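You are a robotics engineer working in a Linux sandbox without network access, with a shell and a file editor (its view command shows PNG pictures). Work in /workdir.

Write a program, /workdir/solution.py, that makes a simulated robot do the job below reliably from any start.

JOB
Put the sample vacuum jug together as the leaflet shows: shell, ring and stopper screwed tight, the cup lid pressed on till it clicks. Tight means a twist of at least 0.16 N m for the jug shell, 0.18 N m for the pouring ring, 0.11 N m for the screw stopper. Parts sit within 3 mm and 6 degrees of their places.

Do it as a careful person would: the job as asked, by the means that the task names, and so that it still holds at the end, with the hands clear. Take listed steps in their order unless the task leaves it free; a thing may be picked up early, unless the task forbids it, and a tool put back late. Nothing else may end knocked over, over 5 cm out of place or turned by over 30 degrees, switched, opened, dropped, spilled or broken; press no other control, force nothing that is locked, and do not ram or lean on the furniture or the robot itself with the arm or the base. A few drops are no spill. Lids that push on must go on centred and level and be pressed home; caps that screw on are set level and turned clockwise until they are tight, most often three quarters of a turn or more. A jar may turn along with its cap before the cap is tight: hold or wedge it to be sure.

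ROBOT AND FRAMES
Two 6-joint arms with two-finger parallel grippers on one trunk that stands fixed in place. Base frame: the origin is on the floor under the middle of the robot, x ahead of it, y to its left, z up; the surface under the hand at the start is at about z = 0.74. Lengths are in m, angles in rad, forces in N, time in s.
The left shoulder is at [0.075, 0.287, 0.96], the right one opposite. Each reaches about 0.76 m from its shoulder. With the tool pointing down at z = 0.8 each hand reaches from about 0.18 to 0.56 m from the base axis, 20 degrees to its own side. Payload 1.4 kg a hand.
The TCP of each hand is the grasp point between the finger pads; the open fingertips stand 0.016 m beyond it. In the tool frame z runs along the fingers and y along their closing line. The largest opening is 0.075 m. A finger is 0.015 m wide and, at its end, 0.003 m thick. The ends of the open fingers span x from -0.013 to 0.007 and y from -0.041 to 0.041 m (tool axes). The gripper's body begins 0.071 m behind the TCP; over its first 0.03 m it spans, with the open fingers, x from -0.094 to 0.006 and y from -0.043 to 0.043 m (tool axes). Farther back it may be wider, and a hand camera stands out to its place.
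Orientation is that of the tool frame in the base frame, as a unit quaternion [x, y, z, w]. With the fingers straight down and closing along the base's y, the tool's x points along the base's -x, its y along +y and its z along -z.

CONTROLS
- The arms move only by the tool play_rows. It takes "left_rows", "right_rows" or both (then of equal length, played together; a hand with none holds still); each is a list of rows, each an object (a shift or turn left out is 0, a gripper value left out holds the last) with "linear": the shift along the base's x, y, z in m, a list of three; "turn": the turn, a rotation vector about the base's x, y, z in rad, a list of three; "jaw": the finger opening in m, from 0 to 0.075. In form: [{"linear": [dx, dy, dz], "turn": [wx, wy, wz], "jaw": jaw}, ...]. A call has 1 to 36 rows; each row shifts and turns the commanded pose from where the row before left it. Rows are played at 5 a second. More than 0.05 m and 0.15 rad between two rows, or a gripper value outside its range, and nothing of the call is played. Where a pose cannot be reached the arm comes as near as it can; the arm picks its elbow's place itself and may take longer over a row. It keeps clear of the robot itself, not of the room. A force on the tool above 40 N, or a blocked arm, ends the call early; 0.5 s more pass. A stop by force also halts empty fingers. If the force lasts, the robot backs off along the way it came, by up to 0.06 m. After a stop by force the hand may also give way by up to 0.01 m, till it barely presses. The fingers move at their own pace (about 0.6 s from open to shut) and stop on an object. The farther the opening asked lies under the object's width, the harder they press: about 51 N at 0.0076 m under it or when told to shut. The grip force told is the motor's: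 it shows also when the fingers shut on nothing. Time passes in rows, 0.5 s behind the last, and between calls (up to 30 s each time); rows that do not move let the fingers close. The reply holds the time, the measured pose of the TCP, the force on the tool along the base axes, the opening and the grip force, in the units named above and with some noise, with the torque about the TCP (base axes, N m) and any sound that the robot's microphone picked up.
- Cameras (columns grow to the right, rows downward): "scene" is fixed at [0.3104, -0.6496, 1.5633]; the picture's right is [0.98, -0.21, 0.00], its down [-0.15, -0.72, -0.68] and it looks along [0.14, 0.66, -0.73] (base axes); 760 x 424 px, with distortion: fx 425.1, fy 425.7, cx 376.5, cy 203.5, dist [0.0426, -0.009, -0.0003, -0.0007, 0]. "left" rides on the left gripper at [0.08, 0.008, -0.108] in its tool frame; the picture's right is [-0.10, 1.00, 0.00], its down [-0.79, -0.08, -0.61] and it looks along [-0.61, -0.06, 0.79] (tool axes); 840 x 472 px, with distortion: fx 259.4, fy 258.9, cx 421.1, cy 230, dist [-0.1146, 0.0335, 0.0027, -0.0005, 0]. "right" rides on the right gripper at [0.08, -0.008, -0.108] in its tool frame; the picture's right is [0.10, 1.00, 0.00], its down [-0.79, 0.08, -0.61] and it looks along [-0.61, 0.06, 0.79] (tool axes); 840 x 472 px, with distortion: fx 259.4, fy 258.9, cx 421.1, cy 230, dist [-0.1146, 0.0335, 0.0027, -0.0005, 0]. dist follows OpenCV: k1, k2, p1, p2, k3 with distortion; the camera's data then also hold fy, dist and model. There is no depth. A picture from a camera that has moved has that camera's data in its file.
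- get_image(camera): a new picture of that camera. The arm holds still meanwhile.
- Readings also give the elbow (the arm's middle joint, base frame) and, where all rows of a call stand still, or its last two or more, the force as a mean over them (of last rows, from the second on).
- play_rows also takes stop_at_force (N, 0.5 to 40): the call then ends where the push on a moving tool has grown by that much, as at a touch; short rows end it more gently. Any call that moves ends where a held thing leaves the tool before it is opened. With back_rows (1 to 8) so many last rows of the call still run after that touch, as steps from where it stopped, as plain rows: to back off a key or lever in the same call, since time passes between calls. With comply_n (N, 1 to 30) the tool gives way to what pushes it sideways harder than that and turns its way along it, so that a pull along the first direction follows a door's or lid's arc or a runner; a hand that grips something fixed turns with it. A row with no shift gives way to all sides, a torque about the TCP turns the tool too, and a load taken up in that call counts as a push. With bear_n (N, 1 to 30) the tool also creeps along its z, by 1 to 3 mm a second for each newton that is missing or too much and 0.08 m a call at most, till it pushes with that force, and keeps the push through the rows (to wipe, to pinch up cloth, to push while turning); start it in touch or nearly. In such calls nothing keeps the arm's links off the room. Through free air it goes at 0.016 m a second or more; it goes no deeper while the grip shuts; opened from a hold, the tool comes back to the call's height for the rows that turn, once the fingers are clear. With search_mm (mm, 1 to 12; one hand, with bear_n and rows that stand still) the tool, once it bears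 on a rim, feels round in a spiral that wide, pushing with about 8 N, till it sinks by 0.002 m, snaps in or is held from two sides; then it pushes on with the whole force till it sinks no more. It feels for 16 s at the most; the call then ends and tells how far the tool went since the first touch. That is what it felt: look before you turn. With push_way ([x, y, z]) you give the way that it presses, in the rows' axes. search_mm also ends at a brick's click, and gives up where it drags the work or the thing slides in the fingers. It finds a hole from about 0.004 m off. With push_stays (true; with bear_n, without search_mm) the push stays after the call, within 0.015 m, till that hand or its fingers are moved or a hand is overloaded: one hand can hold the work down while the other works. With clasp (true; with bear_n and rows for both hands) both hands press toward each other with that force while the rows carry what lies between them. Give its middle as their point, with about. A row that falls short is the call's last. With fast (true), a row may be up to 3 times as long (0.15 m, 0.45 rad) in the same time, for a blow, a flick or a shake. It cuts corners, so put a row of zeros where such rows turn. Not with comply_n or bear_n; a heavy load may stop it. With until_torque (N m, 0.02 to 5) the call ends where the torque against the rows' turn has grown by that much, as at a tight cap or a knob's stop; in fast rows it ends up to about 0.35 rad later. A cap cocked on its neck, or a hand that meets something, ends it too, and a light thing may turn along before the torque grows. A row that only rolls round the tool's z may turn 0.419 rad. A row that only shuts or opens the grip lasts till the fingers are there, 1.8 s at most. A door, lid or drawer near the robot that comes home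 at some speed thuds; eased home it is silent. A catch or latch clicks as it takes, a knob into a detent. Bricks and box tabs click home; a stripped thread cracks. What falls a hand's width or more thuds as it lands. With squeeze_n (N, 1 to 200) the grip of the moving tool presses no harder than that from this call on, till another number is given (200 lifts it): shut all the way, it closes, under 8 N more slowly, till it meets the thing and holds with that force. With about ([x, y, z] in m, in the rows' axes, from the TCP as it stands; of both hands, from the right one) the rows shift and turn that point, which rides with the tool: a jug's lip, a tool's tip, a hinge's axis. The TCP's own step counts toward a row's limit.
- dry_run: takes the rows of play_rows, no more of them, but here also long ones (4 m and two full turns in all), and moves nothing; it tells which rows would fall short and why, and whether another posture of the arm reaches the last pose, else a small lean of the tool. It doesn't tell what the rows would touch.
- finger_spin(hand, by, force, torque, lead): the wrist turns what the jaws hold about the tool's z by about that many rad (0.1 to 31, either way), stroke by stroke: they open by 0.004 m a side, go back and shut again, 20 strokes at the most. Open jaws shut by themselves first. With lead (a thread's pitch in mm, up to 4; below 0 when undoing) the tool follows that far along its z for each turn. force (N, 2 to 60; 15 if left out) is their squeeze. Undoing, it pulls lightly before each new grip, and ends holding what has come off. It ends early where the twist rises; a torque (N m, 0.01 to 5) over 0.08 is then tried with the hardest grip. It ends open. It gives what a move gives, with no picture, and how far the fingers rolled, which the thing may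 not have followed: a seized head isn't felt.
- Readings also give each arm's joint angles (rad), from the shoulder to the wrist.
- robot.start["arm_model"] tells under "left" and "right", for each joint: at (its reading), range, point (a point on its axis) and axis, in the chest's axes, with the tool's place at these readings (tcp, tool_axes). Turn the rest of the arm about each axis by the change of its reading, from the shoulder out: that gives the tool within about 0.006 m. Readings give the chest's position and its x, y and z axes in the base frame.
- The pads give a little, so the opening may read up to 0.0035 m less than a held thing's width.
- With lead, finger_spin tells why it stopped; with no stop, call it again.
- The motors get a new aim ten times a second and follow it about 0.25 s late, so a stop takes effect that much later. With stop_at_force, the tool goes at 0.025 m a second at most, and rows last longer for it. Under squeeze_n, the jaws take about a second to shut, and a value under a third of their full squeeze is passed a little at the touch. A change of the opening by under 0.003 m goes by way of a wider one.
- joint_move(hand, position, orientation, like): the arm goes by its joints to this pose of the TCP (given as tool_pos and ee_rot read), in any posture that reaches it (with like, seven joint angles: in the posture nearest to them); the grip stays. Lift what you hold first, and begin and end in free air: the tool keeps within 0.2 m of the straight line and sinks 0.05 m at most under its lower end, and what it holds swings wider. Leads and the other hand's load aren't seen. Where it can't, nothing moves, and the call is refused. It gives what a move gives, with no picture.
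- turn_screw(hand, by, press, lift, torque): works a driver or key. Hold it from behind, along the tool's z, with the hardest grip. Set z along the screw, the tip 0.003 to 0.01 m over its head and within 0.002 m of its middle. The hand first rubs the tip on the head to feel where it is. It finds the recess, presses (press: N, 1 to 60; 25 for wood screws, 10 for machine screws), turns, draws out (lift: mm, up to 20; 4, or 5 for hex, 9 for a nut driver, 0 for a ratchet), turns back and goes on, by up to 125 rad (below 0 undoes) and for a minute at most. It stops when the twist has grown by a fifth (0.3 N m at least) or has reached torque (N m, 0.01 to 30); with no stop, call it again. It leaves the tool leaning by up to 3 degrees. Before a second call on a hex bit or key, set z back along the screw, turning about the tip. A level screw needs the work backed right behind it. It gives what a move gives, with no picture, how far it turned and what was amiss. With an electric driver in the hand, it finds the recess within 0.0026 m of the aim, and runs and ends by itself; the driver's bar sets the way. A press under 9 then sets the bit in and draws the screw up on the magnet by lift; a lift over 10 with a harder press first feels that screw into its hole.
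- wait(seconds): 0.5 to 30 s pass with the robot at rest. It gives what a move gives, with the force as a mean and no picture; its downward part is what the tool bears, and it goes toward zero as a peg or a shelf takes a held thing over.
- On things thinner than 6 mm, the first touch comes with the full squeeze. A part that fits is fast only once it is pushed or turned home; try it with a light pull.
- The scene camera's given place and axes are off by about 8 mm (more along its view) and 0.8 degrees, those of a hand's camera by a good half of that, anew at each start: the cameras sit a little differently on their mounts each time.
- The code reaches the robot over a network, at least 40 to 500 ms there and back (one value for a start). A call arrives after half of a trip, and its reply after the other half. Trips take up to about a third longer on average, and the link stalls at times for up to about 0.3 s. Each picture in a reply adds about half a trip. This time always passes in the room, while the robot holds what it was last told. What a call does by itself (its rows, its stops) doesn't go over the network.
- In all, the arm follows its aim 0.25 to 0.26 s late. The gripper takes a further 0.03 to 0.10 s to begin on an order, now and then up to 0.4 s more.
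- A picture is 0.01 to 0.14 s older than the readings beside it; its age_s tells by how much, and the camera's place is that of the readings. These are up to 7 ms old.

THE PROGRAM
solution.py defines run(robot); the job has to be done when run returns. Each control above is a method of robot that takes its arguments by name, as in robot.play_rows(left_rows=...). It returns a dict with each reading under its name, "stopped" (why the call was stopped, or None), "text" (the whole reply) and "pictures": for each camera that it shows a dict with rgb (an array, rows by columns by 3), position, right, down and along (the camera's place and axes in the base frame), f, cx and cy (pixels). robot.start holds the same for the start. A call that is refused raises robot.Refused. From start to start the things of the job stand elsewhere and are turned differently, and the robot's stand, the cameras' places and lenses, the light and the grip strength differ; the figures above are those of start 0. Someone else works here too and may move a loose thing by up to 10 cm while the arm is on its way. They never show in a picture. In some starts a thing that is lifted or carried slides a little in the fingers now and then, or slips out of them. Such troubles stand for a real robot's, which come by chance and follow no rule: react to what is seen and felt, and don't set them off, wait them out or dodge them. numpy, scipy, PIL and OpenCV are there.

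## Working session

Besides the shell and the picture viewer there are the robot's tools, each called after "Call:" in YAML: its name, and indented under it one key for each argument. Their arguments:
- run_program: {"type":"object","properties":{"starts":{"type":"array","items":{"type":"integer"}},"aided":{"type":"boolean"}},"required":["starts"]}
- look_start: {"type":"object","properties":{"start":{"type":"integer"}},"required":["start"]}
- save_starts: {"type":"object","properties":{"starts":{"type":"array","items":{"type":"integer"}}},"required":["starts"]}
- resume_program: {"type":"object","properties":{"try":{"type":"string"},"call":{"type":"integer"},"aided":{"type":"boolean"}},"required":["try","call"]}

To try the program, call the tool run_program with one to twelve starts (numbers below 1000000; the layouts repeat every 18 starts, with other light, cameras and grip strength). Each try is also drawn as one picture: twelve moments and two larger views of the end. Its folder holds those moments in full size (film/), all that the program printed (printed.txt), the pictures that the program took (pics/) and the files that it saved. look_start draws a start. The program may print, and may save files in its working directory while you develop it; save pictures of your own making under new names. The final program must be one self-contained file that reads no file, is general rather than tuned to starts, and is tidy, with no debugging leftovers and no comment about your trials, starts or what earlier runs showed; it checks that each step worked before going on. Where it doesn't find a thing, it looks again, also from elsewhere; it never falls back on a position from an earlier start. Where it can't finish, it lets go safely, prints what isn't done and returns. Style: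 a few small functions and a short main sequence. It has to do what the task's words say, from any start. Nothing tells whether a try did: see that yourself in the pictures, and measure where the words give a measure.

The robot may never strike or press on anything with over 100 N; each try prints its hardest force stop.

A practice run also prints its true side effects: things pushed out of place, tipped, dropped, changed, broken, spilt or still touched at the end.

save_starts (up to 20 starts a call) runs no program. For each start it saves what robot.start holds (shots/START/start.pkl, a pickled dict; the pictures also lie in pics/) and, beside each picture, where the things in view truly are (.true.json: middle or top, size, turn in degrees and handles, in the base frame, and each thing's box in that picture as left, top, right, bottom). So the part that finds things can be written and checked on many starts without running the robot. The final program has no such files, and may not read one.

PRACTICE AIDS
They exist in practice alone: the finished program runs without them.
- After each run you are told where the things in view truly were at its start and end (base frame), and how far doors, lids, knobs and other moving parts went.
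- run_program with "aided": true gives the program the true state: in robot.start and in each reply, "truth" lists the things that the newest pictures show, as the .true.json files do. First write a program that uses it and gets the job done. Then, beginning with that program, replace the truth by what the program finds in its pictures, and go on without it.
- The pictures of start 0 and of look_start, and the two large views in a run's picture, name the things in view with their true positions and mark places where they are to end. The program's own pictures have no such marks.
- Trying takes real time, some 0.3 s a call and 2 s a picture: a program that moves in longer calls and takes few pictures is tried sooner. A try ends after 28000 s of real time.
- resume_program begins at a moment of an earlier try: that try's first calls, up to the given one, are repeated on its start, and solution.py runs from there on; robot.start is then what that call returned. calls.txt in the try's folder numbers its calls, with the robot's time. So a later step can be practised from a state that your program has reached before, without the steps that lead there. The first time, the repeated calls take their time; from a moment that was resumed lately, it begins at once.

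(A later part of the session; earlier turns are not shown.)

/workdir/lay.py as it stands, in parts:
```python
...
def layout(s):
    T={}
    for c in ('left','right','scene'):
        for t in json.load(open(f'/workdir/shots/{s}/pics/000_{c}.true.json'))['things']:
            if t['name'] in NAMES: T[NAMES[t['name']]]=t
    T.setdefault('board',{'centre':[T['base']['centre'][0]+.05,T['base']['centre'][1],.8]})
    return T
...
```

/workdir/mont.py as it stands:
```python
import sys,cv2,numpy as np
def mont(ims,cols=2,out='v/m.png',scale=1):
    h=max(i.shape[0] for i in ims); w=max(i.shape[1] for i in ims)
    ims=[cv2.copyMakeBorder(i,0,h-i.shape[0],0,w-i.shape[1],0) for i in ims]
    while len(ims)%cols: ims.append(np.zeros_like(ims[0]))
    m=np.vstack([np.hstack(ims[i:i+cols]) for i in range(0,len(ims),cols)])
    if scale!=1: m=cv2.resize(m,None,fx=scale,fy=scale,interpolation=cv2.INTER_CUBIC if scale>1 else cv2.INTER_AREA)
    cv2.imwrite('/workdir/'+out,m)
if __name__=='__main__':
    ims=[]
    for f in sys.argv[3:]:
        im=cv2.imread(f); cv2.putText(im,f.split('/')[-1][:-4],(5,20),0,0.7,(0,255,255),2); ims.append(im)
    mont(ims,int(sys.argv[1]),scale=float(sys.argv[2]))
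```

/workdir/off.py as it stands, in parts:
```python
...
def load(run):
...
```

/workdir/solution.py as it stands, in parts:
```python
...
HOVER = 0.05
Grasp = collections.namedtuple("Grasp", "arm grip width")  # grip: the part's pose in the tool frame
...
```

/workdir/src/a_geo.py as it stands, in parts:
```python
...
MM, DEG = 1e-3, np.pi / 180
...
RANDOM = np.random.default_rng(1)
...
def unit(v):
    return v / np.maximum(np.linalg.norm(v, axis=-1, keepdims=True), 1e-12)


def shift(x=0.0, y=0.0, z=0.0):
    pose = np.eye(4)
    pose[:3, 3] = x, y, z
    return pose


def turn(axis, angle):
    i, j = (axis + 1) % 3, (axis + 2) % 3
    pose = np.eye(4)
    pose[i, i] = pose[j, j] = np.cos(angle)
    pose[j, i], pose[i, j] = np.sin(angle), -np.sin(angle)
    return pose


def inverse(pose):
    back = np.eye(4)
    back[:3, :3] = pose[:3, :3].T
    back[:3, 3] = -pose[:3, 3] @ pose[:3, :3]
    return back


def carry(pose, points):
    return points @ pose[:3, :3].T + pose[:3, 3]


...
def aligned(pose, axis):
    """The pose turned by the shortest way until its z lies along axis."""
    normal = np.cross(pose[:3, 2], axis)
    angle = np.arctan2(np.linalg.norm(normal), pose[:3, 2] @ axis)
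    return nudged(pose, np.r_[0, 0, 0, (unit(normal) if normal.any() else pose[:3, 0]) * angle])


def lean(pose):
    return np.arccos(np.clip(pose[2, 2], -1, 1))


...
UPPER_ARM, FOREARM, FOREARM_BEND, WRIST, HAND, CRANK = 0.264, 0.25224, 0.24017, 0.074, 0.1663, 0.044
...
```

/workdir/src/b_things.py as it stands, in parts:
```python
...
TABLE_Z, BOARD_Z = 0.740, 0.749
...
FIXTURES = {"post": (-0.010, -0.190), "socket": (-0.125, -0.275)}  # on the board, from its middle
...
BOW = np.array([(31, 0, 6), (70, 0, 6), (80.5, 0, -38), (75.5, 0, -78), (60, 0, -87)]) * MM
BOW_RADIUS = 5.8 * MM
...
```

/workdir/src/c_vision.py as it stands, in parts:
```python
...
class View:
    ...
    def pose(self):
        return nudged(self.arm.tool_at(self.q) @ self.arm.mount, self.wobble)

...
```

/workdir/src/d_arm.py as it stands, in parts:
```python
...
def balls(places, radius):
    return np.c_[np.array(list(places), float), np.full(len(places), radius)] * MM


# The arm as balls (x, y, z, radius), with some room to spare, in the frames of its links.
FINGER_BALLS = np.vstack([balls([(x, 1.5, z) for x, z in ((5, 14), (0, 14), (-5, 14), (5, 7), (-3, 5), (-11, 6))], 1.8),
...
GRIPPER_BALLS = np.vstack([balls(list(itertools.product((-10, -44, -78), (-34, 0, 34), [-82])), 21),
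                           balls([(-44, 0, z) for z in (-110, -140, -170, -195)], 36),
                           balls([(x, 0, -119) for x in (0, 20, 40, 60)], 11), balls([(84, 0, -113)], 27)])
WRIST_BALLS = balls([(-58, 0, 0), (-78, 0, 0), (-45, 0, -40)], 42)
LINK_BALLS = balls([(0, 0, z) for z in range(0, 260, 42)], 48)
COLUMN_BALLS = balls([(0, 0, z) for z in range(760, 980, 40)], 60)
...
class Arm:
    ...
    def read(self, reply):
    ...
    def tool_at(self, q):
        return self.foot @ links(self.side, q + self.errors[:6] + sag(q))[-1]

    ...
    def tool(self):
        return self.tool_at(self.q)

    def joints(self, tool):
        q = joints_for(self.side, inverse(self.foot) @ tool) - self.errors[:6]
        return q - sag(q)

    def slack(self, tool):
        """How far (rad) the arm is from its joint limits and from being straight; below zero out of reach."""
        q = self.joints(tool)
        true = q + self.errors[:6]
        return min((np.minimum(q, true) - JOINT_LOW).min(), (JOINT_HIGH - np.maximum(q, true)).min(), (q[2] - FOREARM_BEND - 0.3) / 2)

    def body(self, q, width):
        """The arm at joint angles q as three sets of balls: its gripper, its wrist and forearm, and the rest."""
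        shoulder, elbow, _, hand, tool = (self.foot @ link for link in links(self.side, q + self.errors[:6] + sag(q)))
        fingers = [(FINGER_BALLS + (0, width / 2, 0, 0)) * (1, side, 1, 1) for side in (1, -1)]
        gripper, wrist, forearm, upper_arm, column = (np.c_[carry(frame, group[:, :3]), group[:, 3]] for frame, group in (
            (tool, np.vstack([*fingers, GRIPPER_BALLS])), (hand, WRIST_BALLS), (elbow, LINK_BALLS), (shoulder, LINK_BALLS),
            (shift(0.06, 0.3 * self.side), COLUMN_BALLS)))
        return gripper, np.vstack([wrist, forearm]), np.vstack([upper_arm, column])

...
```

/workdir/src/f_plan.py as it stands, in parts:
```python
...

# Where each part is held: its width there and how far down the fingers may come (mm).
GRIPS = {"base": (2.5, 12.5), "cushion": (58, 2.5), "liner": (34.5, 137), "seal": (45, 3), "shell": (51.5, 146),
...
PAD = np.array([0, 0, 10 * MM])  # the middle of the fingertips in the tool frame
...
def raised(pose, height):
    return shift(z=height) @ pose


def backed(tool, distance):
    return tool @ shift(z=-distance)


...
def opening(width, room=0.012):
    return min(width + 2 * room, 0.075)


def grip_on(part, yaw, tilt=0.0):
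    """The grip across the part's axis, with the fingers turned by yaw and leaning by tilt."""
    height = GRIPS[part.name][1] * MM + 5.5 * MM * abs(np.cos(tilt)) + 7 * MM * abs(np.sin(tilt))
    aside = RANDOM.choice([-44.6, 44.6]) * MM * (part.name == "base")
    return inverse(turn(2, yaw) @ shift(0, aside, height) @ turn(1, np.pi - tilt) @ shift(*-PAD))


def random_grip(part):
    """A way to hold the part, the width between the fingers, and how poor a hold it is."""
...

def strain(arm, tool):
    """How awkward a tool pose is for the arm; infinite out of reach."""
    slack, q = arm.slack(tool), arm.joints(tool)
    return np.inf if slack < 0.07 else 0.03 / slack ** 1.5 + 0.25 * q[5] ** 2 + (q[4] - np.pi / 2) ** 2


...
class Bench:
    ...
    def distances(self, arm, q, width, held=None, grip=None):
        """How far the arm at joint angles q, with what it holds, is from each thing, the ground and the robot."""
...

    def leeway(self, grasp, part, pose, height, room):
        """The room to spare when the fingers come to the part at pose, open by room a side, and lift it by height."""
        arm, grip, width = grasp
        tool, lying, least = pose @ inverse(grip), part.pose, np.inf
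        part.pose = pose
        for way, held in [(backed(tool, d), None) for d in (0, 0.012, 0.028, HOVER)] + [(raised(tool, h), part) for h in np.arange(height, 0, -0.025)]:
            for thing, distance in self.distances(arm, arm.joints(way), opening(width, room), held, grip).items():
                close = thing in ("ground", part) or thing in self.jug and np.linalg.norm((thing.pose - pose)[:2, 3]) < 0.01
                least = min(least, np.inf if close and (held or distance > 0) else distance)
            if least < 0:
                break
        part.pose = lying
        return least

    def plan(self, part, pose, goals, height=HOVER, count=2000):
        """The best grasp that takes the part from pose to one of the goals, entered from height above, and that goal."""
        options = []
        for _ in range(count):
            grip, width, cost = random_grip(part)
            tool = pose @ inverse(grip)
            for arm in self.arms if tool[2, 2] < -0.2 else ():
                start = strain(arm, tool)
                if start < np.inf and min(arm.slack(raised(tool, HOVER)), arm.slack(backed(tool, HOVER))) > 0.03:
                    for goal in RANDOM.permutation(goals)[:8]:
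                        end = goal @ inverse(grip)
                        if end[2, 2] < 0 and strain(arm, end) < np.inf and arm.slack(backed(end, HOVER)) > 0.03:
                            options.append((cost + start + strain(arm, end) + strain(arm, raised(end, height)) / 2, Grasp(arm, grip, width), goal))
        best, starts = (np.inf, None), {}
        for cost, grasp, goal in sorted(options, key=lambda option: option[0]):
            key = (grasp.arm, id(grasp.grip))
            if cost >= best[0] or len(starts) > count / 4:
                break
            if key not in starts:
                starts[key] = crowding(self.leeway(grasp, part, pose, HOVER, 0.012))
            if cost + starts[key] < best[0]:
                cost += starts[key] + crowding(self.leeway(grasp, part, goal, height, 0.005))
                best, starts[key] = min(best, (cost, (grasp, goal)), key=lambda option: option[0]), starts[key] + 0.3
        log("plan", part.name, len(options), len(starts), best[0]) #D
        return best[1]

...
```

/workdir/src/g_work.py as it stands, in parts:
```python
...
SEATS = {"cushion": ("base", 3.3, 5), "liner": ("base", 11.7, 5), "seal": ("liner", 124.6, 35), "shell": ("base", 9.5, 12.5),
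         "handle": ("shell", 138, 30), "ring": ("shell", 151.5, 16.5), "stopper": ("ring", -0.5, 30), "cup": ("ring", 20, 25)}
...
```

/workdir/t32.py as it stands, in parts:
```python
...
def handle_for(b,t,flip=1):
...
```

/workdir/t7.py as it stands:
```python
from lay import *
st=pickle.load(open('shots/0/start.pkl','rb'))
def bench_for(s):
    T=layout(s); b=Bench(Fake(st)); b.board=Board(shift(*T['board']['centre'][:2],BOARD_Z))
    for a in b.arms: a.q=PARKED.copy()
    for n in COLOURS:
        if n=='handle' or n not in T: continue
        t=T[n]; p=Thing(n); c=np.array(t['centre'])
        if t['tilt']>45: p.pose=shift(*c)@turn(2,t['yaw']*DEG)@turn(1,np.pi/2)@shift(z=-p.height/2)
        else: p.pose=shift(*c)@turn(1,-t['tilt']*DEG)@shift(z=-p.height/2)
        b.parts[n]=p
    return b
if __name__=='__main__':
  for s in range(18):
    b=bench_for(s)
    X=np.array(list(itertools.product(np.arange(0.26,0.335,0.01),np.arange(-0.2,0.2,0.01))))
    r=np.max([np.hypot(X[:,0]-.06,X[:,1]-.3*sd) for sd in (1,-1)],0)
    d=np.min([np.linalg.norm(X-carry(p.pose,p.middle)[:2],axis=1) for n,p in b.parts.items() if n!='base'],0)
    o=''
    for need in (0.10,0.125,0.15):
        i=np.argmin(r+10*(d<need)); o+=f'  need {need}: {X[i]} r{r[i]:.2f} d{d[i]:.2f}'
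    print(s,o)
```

```bash
cd /workdir && cat > t34.py <<'E'
from t32 import *
import collections
def picks(b,part,N=6000):
    out=[];why=collections.Counter()
    for _ in range(N):
        grip,w,c=random_grip(part); tool=part.pose@inverse(grip)
        for arm in b.arms if tool[2,2]<-0.2 else ():
            st=strain(arm,tool)
            if st<np.inf and min(arm.slack(raised(tool,HOVER)),arm.slack(backed(tool,HOVER)))>0.03:
                d=b.distances(arm,arm.joints(tool),opening(w)); k=min(d,key=d.get)
                why[getattr(k,'name',k)]+=1
                if d[k]>0:
                    l=b.leeway(Grasp(arm,grip,w),part,part.pose,HOVER,0.012)
                    out.append((l,st,180-lean(tool)/DEG,180-lean(grip)/DEG,w,arm.slack(tool)))
    return sorted(out,reverse=True),why
for spec in sys.argv[1:]:
    s,n=spec.split(':'); s=int(s)
    b=bench_for(s); T=layout(s); b.parts['handle']=handle_for(b,T['handle'],1-2*(s%2))
    if s==11: b.parts['handle'].pose=np.load('handle_004_start11.npy')
    for k in list(b.parts):
        if k=='base' or (k in SEATS and list(SEATS).index(k)<list(SEATS).index(n)): del b.parts[k]
    o,why=picks(b,b.parts[n]); print(spec,len(o),sum(x[0]>0.005 for x in o),dict(why)); print(np.array(o[:3]))
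E
export OMP_NUM_THREADS=1; (python3 t34.py 0:handle 1:handle 5:handle 8:handle 14:ring > /tmp/a.txt 2>&1 & python3 t34.py 11:handle 12:handle 16:handle 12:liner 3:stopper 5:stopper 16:cup > /tmp/b.txt 2>&1; wait); cat /tmp/a.txt /tmp/b.txt
```

```text
0:handle 0 0 {'ground': 79, 'board': 78}
[]
1:handle 0 0 {'ground': 3}
[]
5:handle 0 0 {'board': 113, 'ground': 20}
[]
8:handle 0 0 {'board': 245, 'ground': 113, 'handle': 12, 'ring': 7}
[]
14:ring 3 0 {'board': 483, 'stopper': 37, 'ground': 96}
[[ 0.001  0.602 27.993 27.993  0.059  0.141]
 [-0.     0.544 28.414 28.414  0.059  0.152]
 [-0.001  0.318 30.902 30.902  0.059  0.22 ]]
11:handle 54 45 {'ground': 558, 'handle': 159, 'stopper': 44, 'board': 1}
[[  0.013   0.228  29.699 116.052   0.012   0.392]
 [  0.013   0.145  21.816 123.928   0.012   0.506]
 [  0.013   0.226  24.593 122.975   0.012   0.6  ]]
12:handle 0 0 {'board': 131, 'ground': 70, 'handle': 8}
[]
16:handle 44 36 {'board': 296, 'ring': 33, 'handle': 54, 'cup': 10, 'ground': 13}
[[ 0.024  1.631 58.064 88.035  0.012  0.166]
 [ 0.024  1.863 63.541 91.544  0.012  0.171]
 [ 0.024  2.123 66.511 92.958  0.012  0.146]]
12:liner 6 1 {'ground': 9}
[[ 0.044  1.102 49.735 97.809  0.035  0.164]
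 [ 0.     1.41  67.455 98.492  0.035  0.28 ]
 [-0.     2.012 68.254 92.326  0.035  0.126]]
3:stopper 430 277 {'robot': 315, 'board': 2312, 'ground': 121, 'cup': 112, 'stopper': 176}
[[ 0.031  0.1   23.25  23.25   0.038  0.751]
 [ 0.031  0.104 22.144 22.144  0.038  0.738]
 [ 0.031  0.121 31.439 31.439  0.038  0.634]]
5:stopper 1109 0 {'board': 1855, 'stopper': 560, 'ground': 225, 'cup': 30}
[[ 0.003  0.676 12.954 12.954  0.038  0.127]
 [ 0.003  0.628 13.025 13.025  0.038  0.132]
 [ 0.003  0.629 13.03  13.03   0.038  0.132]]
16:cup 29 10 {'ground': 111, 'board': 291}
[[ 0.008  1.584 44.122 44.122  0.054  0.09 ]
 [ 0.008  1.569 45.669 45.669  0.054  0.094]
 [ 0.008  1.149 47.905 47.905  0.054  0.138]]
```

```bash
cd /workdir && cat > t35.py <<'E'
from t32 import *
s=14; b=bench_for(s); T=layout(s); p=b.parts['ring']
for k in ('base','cushion','liner','seal','shell'): del b.parts[k]
print(b.board.pose[:3,3],p.pose[:3,3])
arm=b.arms[1]
for tilt in range(-40,61,10):
    row=''
    for yaw in range(-120,121,15):
        tool=p.pose@inverse(grip_on(p,yaw*DEG,tilt*DEG))
        if arm.slack(tool)<0.03: row+='    . '; continue
        d=b.distances(arm,arm.joints(tool),0.075); d.pop(p); g=d.pop('ground'); k=min(d,key=d.get)
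        row+=f"{d[k]/MM:4.0f}{getattr(k,'name',k)[0]}{'g' if g<0 else ' '}"
    print(f'{tilt:3d}',row)
E
python3 t35.py; python3 - <<'E'
import cv2,json,numpy as np
ims=[]
for s in (0,1,5,8,12,14,16,11):
    t=json.load(open(f'/workdir/shots/{s}/pics/000_scene.true.json'))
    x=[x for x in (t if isinstance(t,list) else t['things']) if 'handle' in x['name']][0]; l,tp,r,bt=x['box']; c=np.array([(l+r)/2,(tp+bt)/2])
    import pickle
    im=pickle.load(open(f'/workdir/shots/{s}/start.pkl','rb'))['pictures']['scene']['rgb'][:,:,::-1]
    M=np.array([[2,0,150-2*c[0]+40],[0,2,130-2*c[1]]],float)
    o=cv2.warpAffine(np.ascontiguousarray(im),M,(300,260),flags=cv2.INTER_CUBIC); cv2.putText(o,str(s),(5,20),0,0.7,(0,255,255),2); ims.append(o)
cv2.imwrite('/workdir/v/m.png',np.vstack([np.hstack(ims[:4]),np.hstack(ims[4:])]))
E
```

```text
[ 0.555 -0.03   0.749] [ 0.642 -0.222  0.749]
-40     .     .     .     .     .     .     .     .     .     .     .     .     .     .     .     .     . 
-30     .     .     .     .     .     .     .     .     .     .     .     .     .     .     .     .     . 
-20     .     .     .     .     .     .     .     .     .     .     .     .     .     .     .     .     . 
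-10     .     .     .     .     .     .     .     .     .     .     .     .     .     .     .     .     . 
  0     .     .     .     .     .     .     .     .     .     .     .     .     .     .     .     .     . 
 10     .     .     .     .     .     .     .     .     .     .     .     .     .     .     .     .     . 
 20     .     .     .     .     .     .     .     .     .     .     .     .     .     .     .     .     . 
 30     .     .     .     .     .     .   -2b  -13b  -20b   -9b   -3b   -5b     .     .     .     .     . 
 40     .     .     .     .     .  -14b  -16b  -13b  -21b   -9b  -16b  -13b  -13s     .     .     .     . 
 50     .     .     .     .     .  -20b  -27b  -20b  -26b  -22b  -27b  -20b  -21s     .     .     .     . 
 60     .     .     .     .     .  -25bg -35bg -33bg -33bg -32bg -33bg -24bg -16sg    .     .     .     . 
```

View /workdir/v/m.png

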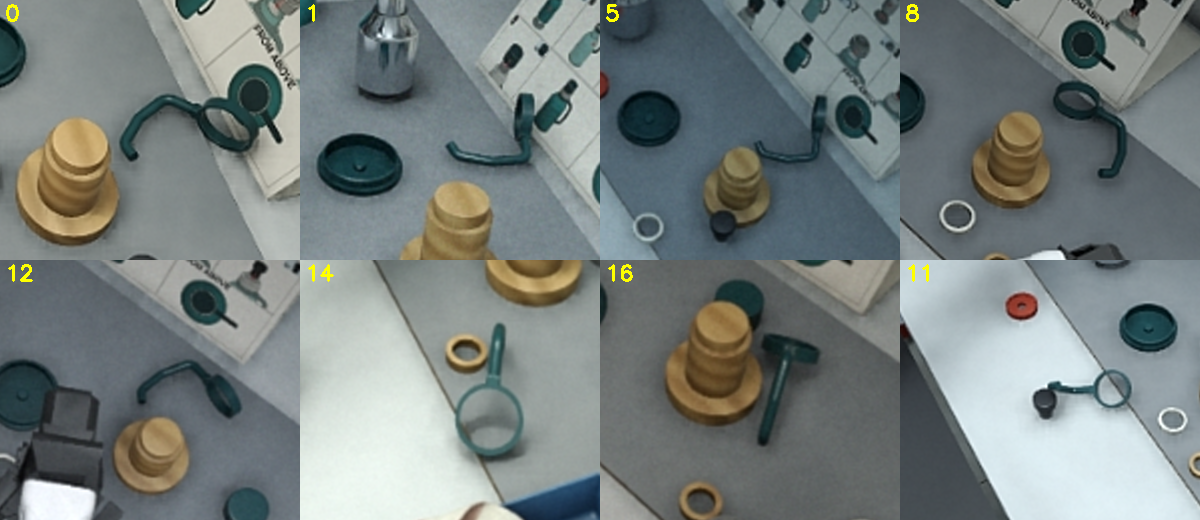

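```bash
cd /workdir && python3 - <<'E'
s=open('src/f_plan.py').read()
a=s.index('# Where each part is held'); b=s.index('PAD =')
s=s[:a]+'''# Where a part can be held: the width there, its middle's distance from the axis, and the heights for the fingertips (mm).
GRIPS = {"base": [(2.5, 44.6, 12.5, 14)], "cushion": [(58, 0, 2.5, 5)], "liner": [(34.5, 0, 137, 148)], "seal": [(45, 0, 3, 5)],
         "shell": [(51.5, 0, 146, 156)], "handle": [(62, 0, 0, 4)], "ring": [(59, 0, 7, 13), (44, 0, 22.5, 23)],
         "stopper": [(38.5, 0, 33, 38)], "cup": [(54, 0, 15, 26)]}
'''+s[b:]
a=s.index('def grip_on('); b=s.index('def strain(')
s=s[:a]+'''def grip_on(yaw, tilt, aside, height):
    """The grip on an upright part, with the fingers turned by yaw and leaning by tilt, their ends at height."""
    height = height + 5.5 * MM * abs(np.cos(tilt)) + 7 * MM * abs(np.sin(tilt))
    return inverse(turn(2, yaw) @ shift(0, aside, height) @ turn(1, np.pi - tilt) @ shift(*-PAD))


def random_grip(part, anyhow):
    """A way to hold the part, the width between the fingers, and how poor a hold it is; anyhow allows holds that only serve to move it."""
    around, tilt, shallow = RANDOM.uniform(-np.pi, np.pi), RANDOM.choice([RANDOM.uniform(-100, 100), RANDOM.uniform(0, 45)]) * DEG, RANDOM.uniform()
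    kind = RANDOM.integers(1 + (part.name == "handle") * (2 + 3 * anyhow))
    if kind == 0:
        row = RANDOM.integers(len(GRIPS[part.name]))
        width, aside, low, high = np.array(GRIPS[part.name][row]) * MM
        grip = grip_on(around, tilt, aside * RANDOM.choice([-1, 1]), low + shallow * (high - low))
        return grip, width, ((tilt - 15 * DEG) / (35 * DEG)) ** 2 + shallow + 2 * row
    if kind < 4:
        i = RANDOM.integers(len(BOW) - 1 if anyhow else 2)
        strand = aligned(shift(*(BOW[i] + RANDOM.uniform(0.3, 0.8) * (BOW[i + 1] - BOW[i]))), unit(BOW[i + 1] - BOW[i])) @ turn(2, around)
        width, reserve = 2 * BOW_RADIUS, 0
    else:
        quarters = RANDOM.integers(4)
        strand = turn(2, around) @ shift(28.85 * MM, 0, 6 * MM) @ turn(0, np.pi / 2) @ turn(2, quarters * np.pi / 2)
        width, reserve = (12 * MM, 4.3 * MM)[quarters % 2], 1
    tool = strand @ turn(1, RANDOM.choice([-1, 1]) * RANDOM.uniform(25, 155) * DEG) @ shift(z=-(5 + 6 * shallow) * MM)
    return inverse(tool), width, 0.5 + shallow + reserve + (not anyhow) * ((np.pi - lean(tool)) / (45 * DEG)) ** 2


'''+s[b:]
a=s.index('    def leeway('); b=s.index('    def plan(')
s=s[:a]+'''    def leeway(self, grasp, part, pose, height, room):
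        """The room to spare when the fingers come to the part at pose, open by room a side, and lift it by height."""
        arm, grip, width = grasp
        tool, lying, least = pose @ inverse(grip), part.pose, np.inf
        part.pose = pose
        close = ["ground", part, *(thing for thing in self.jug if np.linalg.norm((thing.pose - pose)[:2, 3]) < 0.01)]
        for way, held in [(backed(tool, d), None) for d in (0, 0.012, 0.028, HOVER)] + [(raised(tool, h), part) for h in np.arange(height, 0, -0.025)]:
            distances = self.distances(arm, arm.joints(way), opening(width, room))
            least = min(least, *(distance for thing, distance in distances.items() if thing not in close or distance < 0 and thing is not held))
            if least < 0:
                break
        part.pose = lying
        return least

'''+s[b:]
s=s.replace("def plan(self, part, pose, goals, height=HOVER, count=2000):","def plan(self, part, pose, goals, height=HOVER, count=2000, anyhow=False):").replace("random_grip(part)\n","random_grip(part, anyhow)\n")
open('src/f_plan.py','w').write(s)
E
sed -i 's/random_grip(part)/random_grip(part,True)/; s/1-2\*(s%2))/int(np.sign(T["handle"]["yaw"])))/' t34.py t32.py
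export OMP_NUM_THREADS=1; sed -i 's/N=6000/N=20000/' t34.py; (python3 t34.py 0:handle 1:handle 5:handle  > /tmp/a.txt 2>&1 & python3 t34.py 8:handle 12:handle 14:ring 12:liner > /tmp/b.txt 2>&1; wait); cat /tmp/a.txt /tmp/b.txt
```

```text
0:handle 2 2 {'handle': 30, 'board': 517, 'ground': 269, 'stopper': 22}
[[  0.021   0.76   39.976 120.807   0.012   0.147]
 [  0.016   1.898  45.071 108.055   0.012   0.075]]
1:handle 0 0 {'ground': 425, 'board': 14}
[]
5:handle 1 0 {'handle': 13, 'ground': 300, 'board': 631, 'stopper': 14}
[[ -0.009   1.825  75.383 141.779   0.004   0.11 ]]
8:handle 0 0 {'board': 262, 'ground': 168, 'handle': 22, 'ring': 30}
[]
12:handle 1 0 {'ground': 441, 'board': 570, 'handle': 28}
[[ -0.001   1.161  32.533 116.401   0.012   0.113]]
14:ring 60 2 {'board': 1594, 'ground': 244, 'stopper': 61, 'ring': 1}
[[ 0.006  0.602 28.698 28.698  0.044  0.143]
 [ 0.006  0.661 28.425 28.425  0.044  0.134]
 [ 0.003  0.791 30.834 30.834  0.044  0.132]]
12:liner 27 18 {'ground': 24, 'liner': 3}
[[ 0.085  1.356 38.331 99.625  0.035  0.097]
 [ 0.085  1.103 38.588 99.856  0.035  0.118]
 [ 0.056  1.525 44.624 97.886  0.035  0.096]]
```

```bash
cd /workdir && python3 - <<'E'
s=open('src/f_plan.py').read()
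a=s.index('    tool = strand @ turn(1'); b=s.index('    return inverse(tool), width, 0.5')
s=s[:a]+'''    slant = RANDOM.uniform(-65, 65) * DEG
    tool = strand @ turn(1, np.pi / 2) @ shift(z=(11 - 7 * shallow) * MM) @ turn(1, slant) @ shift(np.clip(slant, -0.3, 0.3) / 0.3 * 6.5 * MM, 0, -15.3 * MM)
'''+s[b:]
open('src/f_plan.py','w').write(s)
s=open('src/d_arm.py').read()
s=s.replace("(q[2] - FOREARM_BEND - 0.3) / 2)","(q[2] - FOREARM_BEND - 0.18) / 2)").replace("balls([(84, 0, -113)], 27)","balls([(84, 0, -113)], 25)")
open('src/d_arm.py','w').write(s)
E
python3 - <<'E'
import sys; sys.path.insert(0,'/workdir')
from off import *
for sl in (-0.8,0,0.8):
    tool=turn(1,np.pi/2)@shift(z=8*MM)@turn(1,sl)@shift(np.clip(sl,-0.3,0.3)/0.3*6.5*MM,0,-15.3*MM)
    print(sl,carry(tool,np.array([(7,0,15.3),(-6,0,15.3)])*MM)[:,0]/MM)
E
export OMP_NUM_THREADS=1; (python3 t34.py 0:handle 1:handle 5:handle  > /tmp/a.txt 2>&1 & python3 t34.py 8:handle 12:handle > /tmp/b.txt 2>&1; wait); cat /tmp/a.txt /tmp/b.txt
```

```text
-0.8 [ 8.359 -0.967]
0 [8. 8.]
0.8 [-1.684  7.641]
0:handle 2 0 {'ground': 81, 'stopper': 36, 'board': 405, 'handle': 57}
[[ -0.006   0.42   66.421 153.745   0.004   0.373]
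 [ -0.006   0.397  69.401 154.302   0.004   0.426]]
1:handle 0 0 {'ground': 459, 'board': 11}
[]
5:handle 4 0 {'board': 562, 'ground': 330, 'stopper': 28, 'handle': 16}
[[  0.002   1.235  19.901 110.783   0.012   0.137]
 [ -0.001   2.316  73.734 138.593   0.004   0.083]
 [ -0.001   2.447  73.771 140.16    0.004   0.077]]
8:handle 0 0 {'board': 152, 'ground': 155, 'handle': 28, 'ring': 1}
[]
12:handle 12 4 {'ground': 308, 'board': 481, 'handle': 19, 'cup': 1}
[[  0.018   1.431  45.49   99.085   0.012   0.121]
 [  0.017   1.464  43.4   100.813   0.012   0.109]
 [  0.015   1.278  41.592 101.686   0.012   0.126]]
```

```bash
cd /workdir && cat > t36.py <<'E'
from t32 import *
for s in (0,1,5,8,12):
    b=bench_for(s); T=layout(s); p=handle_for(b,T['handle'],int(np.sign(T['handle']['yaw']))); P=carry(p.pose,np.vstack([[0,0,.006],BOW]))
    print(s,'post',(b.board.pose[:2,3]+FIXTURES['post']),'pts',' '.join(f"({x*100:.1f},{y*100:.1f},{(z-BOARD_Z)*1000:.0f})" for x,y,z in P)); print('    rL',np.hypot(P[:,0]-.06,P[:,1]-.3),'rR',np.hypot(P[:,0]-.06,P[:,1]+.3))
arm=b.arms[0]; res=[]
for _ in range(60000):
    q=np.array([0,RANDOM.uniform(1.0,1.9),RANDOM.uniform(0.5,0.6),0,RANDOM.uniform(0.5,2.6),RANDOM.uniform(-2,2)]); pitch=RANDOM.uniform(30,80)*DEG; q[3]=np.pi-pitch-q[1]-q[2]
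    T=arm.tool_at(q); tip=carry(T,np.array([0,0,.013]))
    if abs(tip[2]-BOARD_Z-0.007)>0.006: continue
    g,f,_=arm.body(q,0.022); m=np.vstack([g,f]); low=m[:,2]-m[:,3]-tip[2]
    k=np.linalg.norm(m[:,:3]-tip,axis=1)>0.035
    if low[k].min()<-0.004: continue
    res.append((np.hypot(tip[0]-.06,tip[1]-.3),abs(np.arcsin(T[2,1]))/DEG,180-lean(T)/DEG,q[4]/DEG-90,q[5]/DEG,np.arctan2(T[0,1],abs(T[1,1]))/DEG))
res=np.array(res)
for lim in (5,15,25,35,50,90):
    r=res[res[:,1]<lim]; print(lim,r[r[:,0].argmax()])
E
python3 t36.py
```

```text
0 post [ 0.545 -0.27 ] pts (73.4,-23.2,31) (71.6,-20.9,21) (69.3,-18.0,8) (65.2,-20.0,6) (62.4,-22.9,8) (62.6,-24.6,13)
    rL [0.859 0.83  0.794 0.775 0.773 0.786] rR [0.678 0.662 0.644 0.601 0.568 0.569]
1 post [ 0.595 -0.17 ] pts (78.1,5.6,31) (77.1,2.9,21) (75.9,-0.6,8) (71.4,-0.0,6) (67.8,1.7,8) (67.4,3.4,13)
    rL [0.761 0.761 0.763 0.72  0.679 0.669] rR [0.804 0.784 0.758 0.719 0.695 0.699]
5 post [0.545 0.03 ] pts (73.3,7.5,31) (71.4,5.2,21) (69.1,2.4,8) (65.1,4.5,6) (62.3,7.4,8) (62.5,9.1,13)
    rL [0.71  0.7   0.688 0.643 0.607 0.603] rR [0.771 0.743 0.709 0.684 0.676 0.687]
8 post [ 0.595 -0.17 ] pts (73.5,-16.0,31) (74.8,-18.7,21) (76.5,-21.9,8) (73.0,-24.8,6) (69.3,-26.3,8) (67.8,-25.4,13)
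    rL [0.817 0.843 0.876 0.866 0.847 0.83 ] rR [0.689 0.698 0.71  0.672 0.634 0.62 ]
12 post [ 0.545 -0.17 ] pts (67.1,-19.6,31) (68.0,-16.9,21) (69.1,-13.4,8) (65.2,-11.0,6) (61.3,-10.2,8) (60.0,-11.3,13)
    rL [0.787 0.777 0.766 0.721 0.684 0.68 ] rR [0.619 0.633 0.653 0.622 0.587 0.571]
5 [  0.679   2.816  47.041 -14.645 -17.932  22.836]
15 [  0.688   8.576  48.294 -13.56  -23.933  26.026]
25 [  0.706  23.558  51.529   1.524  31.908 -22.218]
35 [  0.712  33.761  52.663  -1.155  43.462 -29.205]
50 [  0.735  49.416  61.476  29.97   78.075 -74.03 ]
90 [  0.747  58.442  58.442  12.74   97.921 -75.117]
```

```bash
cd /workdir && python3 - <<'E'
s=open('src/f_plan.py').read()
a=s.index('def random_grip('); b=s.index('def strain(')
s=s[:a]+'''def round_grip(part):
    """A random grip across the part's axis, the width between the fingers, and how poor a hold it is."""
    tilt, shallow = RANDOM.choice([RANDOM.uniform(-110, 110), RANDOM.uniform(0, 45)]) * DEG, RANDOM.uniform()
    row = RANDOM.integers(len(GRIPS[part.name]))
    width, aside, low, high = np.array(GRIPS[part.name][row]) * MM
    grip = grip_on(RANDOM.uniform(-np.pi, np.pi), tilt, aside * RANDOM.choice([-1, 1]), low + shallow * (high - low))
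    return grip, width, ((tilt - 15 * DEG) / (35 * DEG)) ** 2 + shallow + 2 * row


def bow_grip(pose):
    """The same for the bow of the handle that lies at pose, with the fingers closing level."""
    i, shallow, slant = RANDOM.integers(len(BOW) - 1), RANDOM.uniform(), RANDOM.uniform(-70, 70) * DEG
    along = unit(BOW[i + 1] - BOW[i]) * RANDOM.choice([-1, 1])
    across = unit(np.cross(pose[2, :3], along))
    frame = shift(*(BOW[i] + RANDOM.uniform(0.3, 1) * (BOW[i + 1] - BOW[i])))
    frame[:3, :3] = np.c_[-along, across, np.cross(across, along)]
    tool = (frame @ turn(2, RANDOM.normal() * 0.1) @ shift(z=(11 - 7 * shallow) * MM) @ turn(1, slant)
            @ shift(np.clip(slant / 0.3, -1, 1) * 6.5 * MM, 0, -15.3 * MM))
    return inverse(tool), 2 * BOW_RADIUS, 0.5 + 0.5 * i + shallow + abs(slant)


'''+s[b:]
s=s.replace("count=2000, anyhow=False):","count=2000):").replace("random_grip(part, anyhow)\n",'bow_grip(pose) if part.name == "handle" and RANDOM.uniform() < 0.7 else round_grip(part)\n')
open('src/f_plan.py','w').write(s)
E
sed -i 's/random_grip(part,True)/bow_grip(part.pose)/; s/N=20000/N=3000/' t34.py
export OMP_NUM_THREADS=1; (python3 t34.py 0:handle 1:handle 5:handle  > /tmp/a.txt 2>&1 & python3 t34.py 8:handle 12:handle 4:handle 16:handle > /tmp/b.txt 2>&1; wait); cat /tmp/a.txt /tmp/b.txt
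```

```text
0:handle 0 0 {'board': 147, 'ground': 72, 'stopper': 1}
[]
1:handle 1 1 {'ground': 52}
[[  0.078   0.449  50.302 138.785   0.012   0.173]]
5:handle 17 5 {'ground': 169, 'board': 35, 'handle': 3}
[[  0.007   0.409  45.25  135.015   0.012   0.279]
 [  0.007   0.373  47.917 137.572   0.012   0.347]
 [  0.006   0.302  47.978 138.224   0.012   0.422]]
8:handle 5 3 {'ground': 77, 'board': 37, 'ring': 24}
[[  0.021   0.303  39.273 126.615   0.012   0.214]
 [  0.014   0.301  44.01  132.05    0.012   0.218]
 [  0.009   0.149  46.709 134.669   0.012   0.36 ]]
12:handle 6 2 {'ground': 181, 'board': 102, 'handle': 4}
[[  0.012   0.753  47.713 138.317   0.012   0.21 ]
 [  0.007   0.584  45.702 136.488   0.012   0.318]
 [  0.002   0.575  35.92  126.738   0.012   0.183]]
4:handle 183 122 {'board': 115, 'handle': 67, 'ground': 77, 'ring': 3}
[[ 0.038  0.531 35.541 79.241  0.012  0.179]
 [ 0.036  0.485 35.837 79.536  0.012  0.188]
 [ 0.035  0.385 38.952 82.652  0.012  0.257]]
16:handle 201 143 {'ground': 93, 'handle': 70, 'board': 112, 'ring': 320}
[[ 0.018  1.984 41.889 85.589  0.012  0.137]
 [ 0.017  2.094 45.741 89.437  0.012  0.131]
 [ 0.016  3.022 45.528 89.227  0.012  0.074]]
```

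```bash
cd /workdir && python3 - <<'E'
s=open('src/f_plan.py').read()
s=s.replace('''    """The same for the bow of the handle that lies at pose, with the fingers closing level."""''','''    """The same for the bow of the handle that lies at pose; the fingers mostly close level."""''')
s=s.replace("    along = unit(BOW[i + 1]","    roll = RANDOM.normal() * RANDOM.choice([0.08, 0.7])\n    along = unit(BOW[i + 1]")
s=s.replace("frame @ turn(2, RANDOM.normal() * 0.1) @ shift","frame @ turn(0, roll) @ shift")
s=s.replace("0.5 + 0.5 * i + shallow + abs(slant)","0.5 + 0.5 * i + shallow + abs(slant) + abs(roll)")
open('src/f_plan.py','w').write(s)
s=open('src/d_arm.py').read()
s=s.replace(", balls([(84, 0, -113)], 25)])","])\nCAMERA_BALLS = balls([(0, 0, -12)], 21)")
s=s.replace('''        gripper, wrist, forearm, upper_arm, column = (np.c_[carry(frame, group[:, :3]), group[:, 3]] for frame, group in (
            (tool, np.vstack([*fingers, GRIPPER_BALLS])), (hand, WRIST_BALLS), (elbow, LINK_BALLS), (shoulder, LINK_BALLS),
            (shift(0.06, 0.3 * self.side), COLUMN_BALLS)))
        return gripper, np''','''        gripper, camera, wrist, forearm, upper_arm, column = (np.c_[carry(frame, group[:, :3]), group[:, 3]] for frame, group in (
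            (tool, np.vstack([*fingers, GRIPPER_BALLS])), (tool @ self.given_mount, CAMERA_BALLS), (hand, WRIST_BALLS),
            (elbow, LINK_BALLS), (shoulder, LINK_BALLS), (shift(0.06, 0.3 * self.side), COLUMN_BALLS)))
        return np.vstack([gripper, camera]), np''')
s=s.replace("# The arm as balls (x, y, z, radius), with some room to spare, in","# The arm as balls (x, y, z, radius), in")
open('src/d_arm.py','w').write(s)
E
sed -i 's/N=3000/N=25000/; s/out.append((l,st,/out.append((l,c,st,arm.joints(tool)[5]\/DEG,/' t34.py
export OMP_NUM_THREADS=1; time (python3 t34.py 0:handle 1:handle 5:handle  > /tmp/a.txt 2>&1 & python3 t34.py 8:handle 12:handle  > /tmp/b.txt 2>&1; wait); cat /tmp/a.txt /tmp/b.txt
```

```text
0:handle 23 21 {'board': 1840, 'ground': 870, 'stopper': 23, 'handle': 6}
[[  0.023   2.111   0.47   54.639  46.588 118.428   0.012   0.315]
 [  0.022   2.429   0.697  54.194  55.647 111.13    0.012   0.345]
 [  0.021   2.106   0.898  55.793  44.185 108.731   0.012   0.161]]
1:handle 9 9 {'ground': 1135, 'board': 34, 'handle': 1}
[[  0.079   3.045   0.396   0.892  49.859 139.916   0.012   0.181]
 [  0.077   3.511   0.43   -5.428  50.236 141.158   0.012   0.171]
 [  0.076   3.283   0.365   1.255  51.552 141.533   0.012   0.191]]
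5:handle 69 23 {'board': 1388, 'ground': 1504, 'stopper': 23, 'handle': 5}
[[  0.016   3.328   0.548 -19.03   39.822 128.724   0.012   0.199]
 [  0.014   4.042   1.504 -91.586  41.801 121.143   0.012   0.171]
 [  0.012   3.312   0.339 -17.015  49.275 139.009   0.012   0.398]]
8:handle 7 2 {'ground': 671, 'ring': 334, 'board': 491, 'handle': 22}
[[  0.009   2.785   1.749  87.82   43.282 128.914   0.012   0.087]
 [  0.005   3.2     0.758 -14.921  38.836 129.543   0.012   0.123]
 [  0.003   2.983   0.745 -16.171  39.506 129.725   0.012   0.123]]
12:handle 42 13 {'ground': 1709, 'board': 1289, 'handle': 100}
[[  0.023   2.739   1.486  42.917  51.483 140.31    0.012   0.109]
 [  0.023   2.664   1.239  44.339  50.573 139.451   0.012   0.139]
 [  0.021   2.575   1.506  44.199  48.886 138.262   0.012   0.102]]
real	0m55.863s
user	1m38.239s
sys	0m0.132s
```

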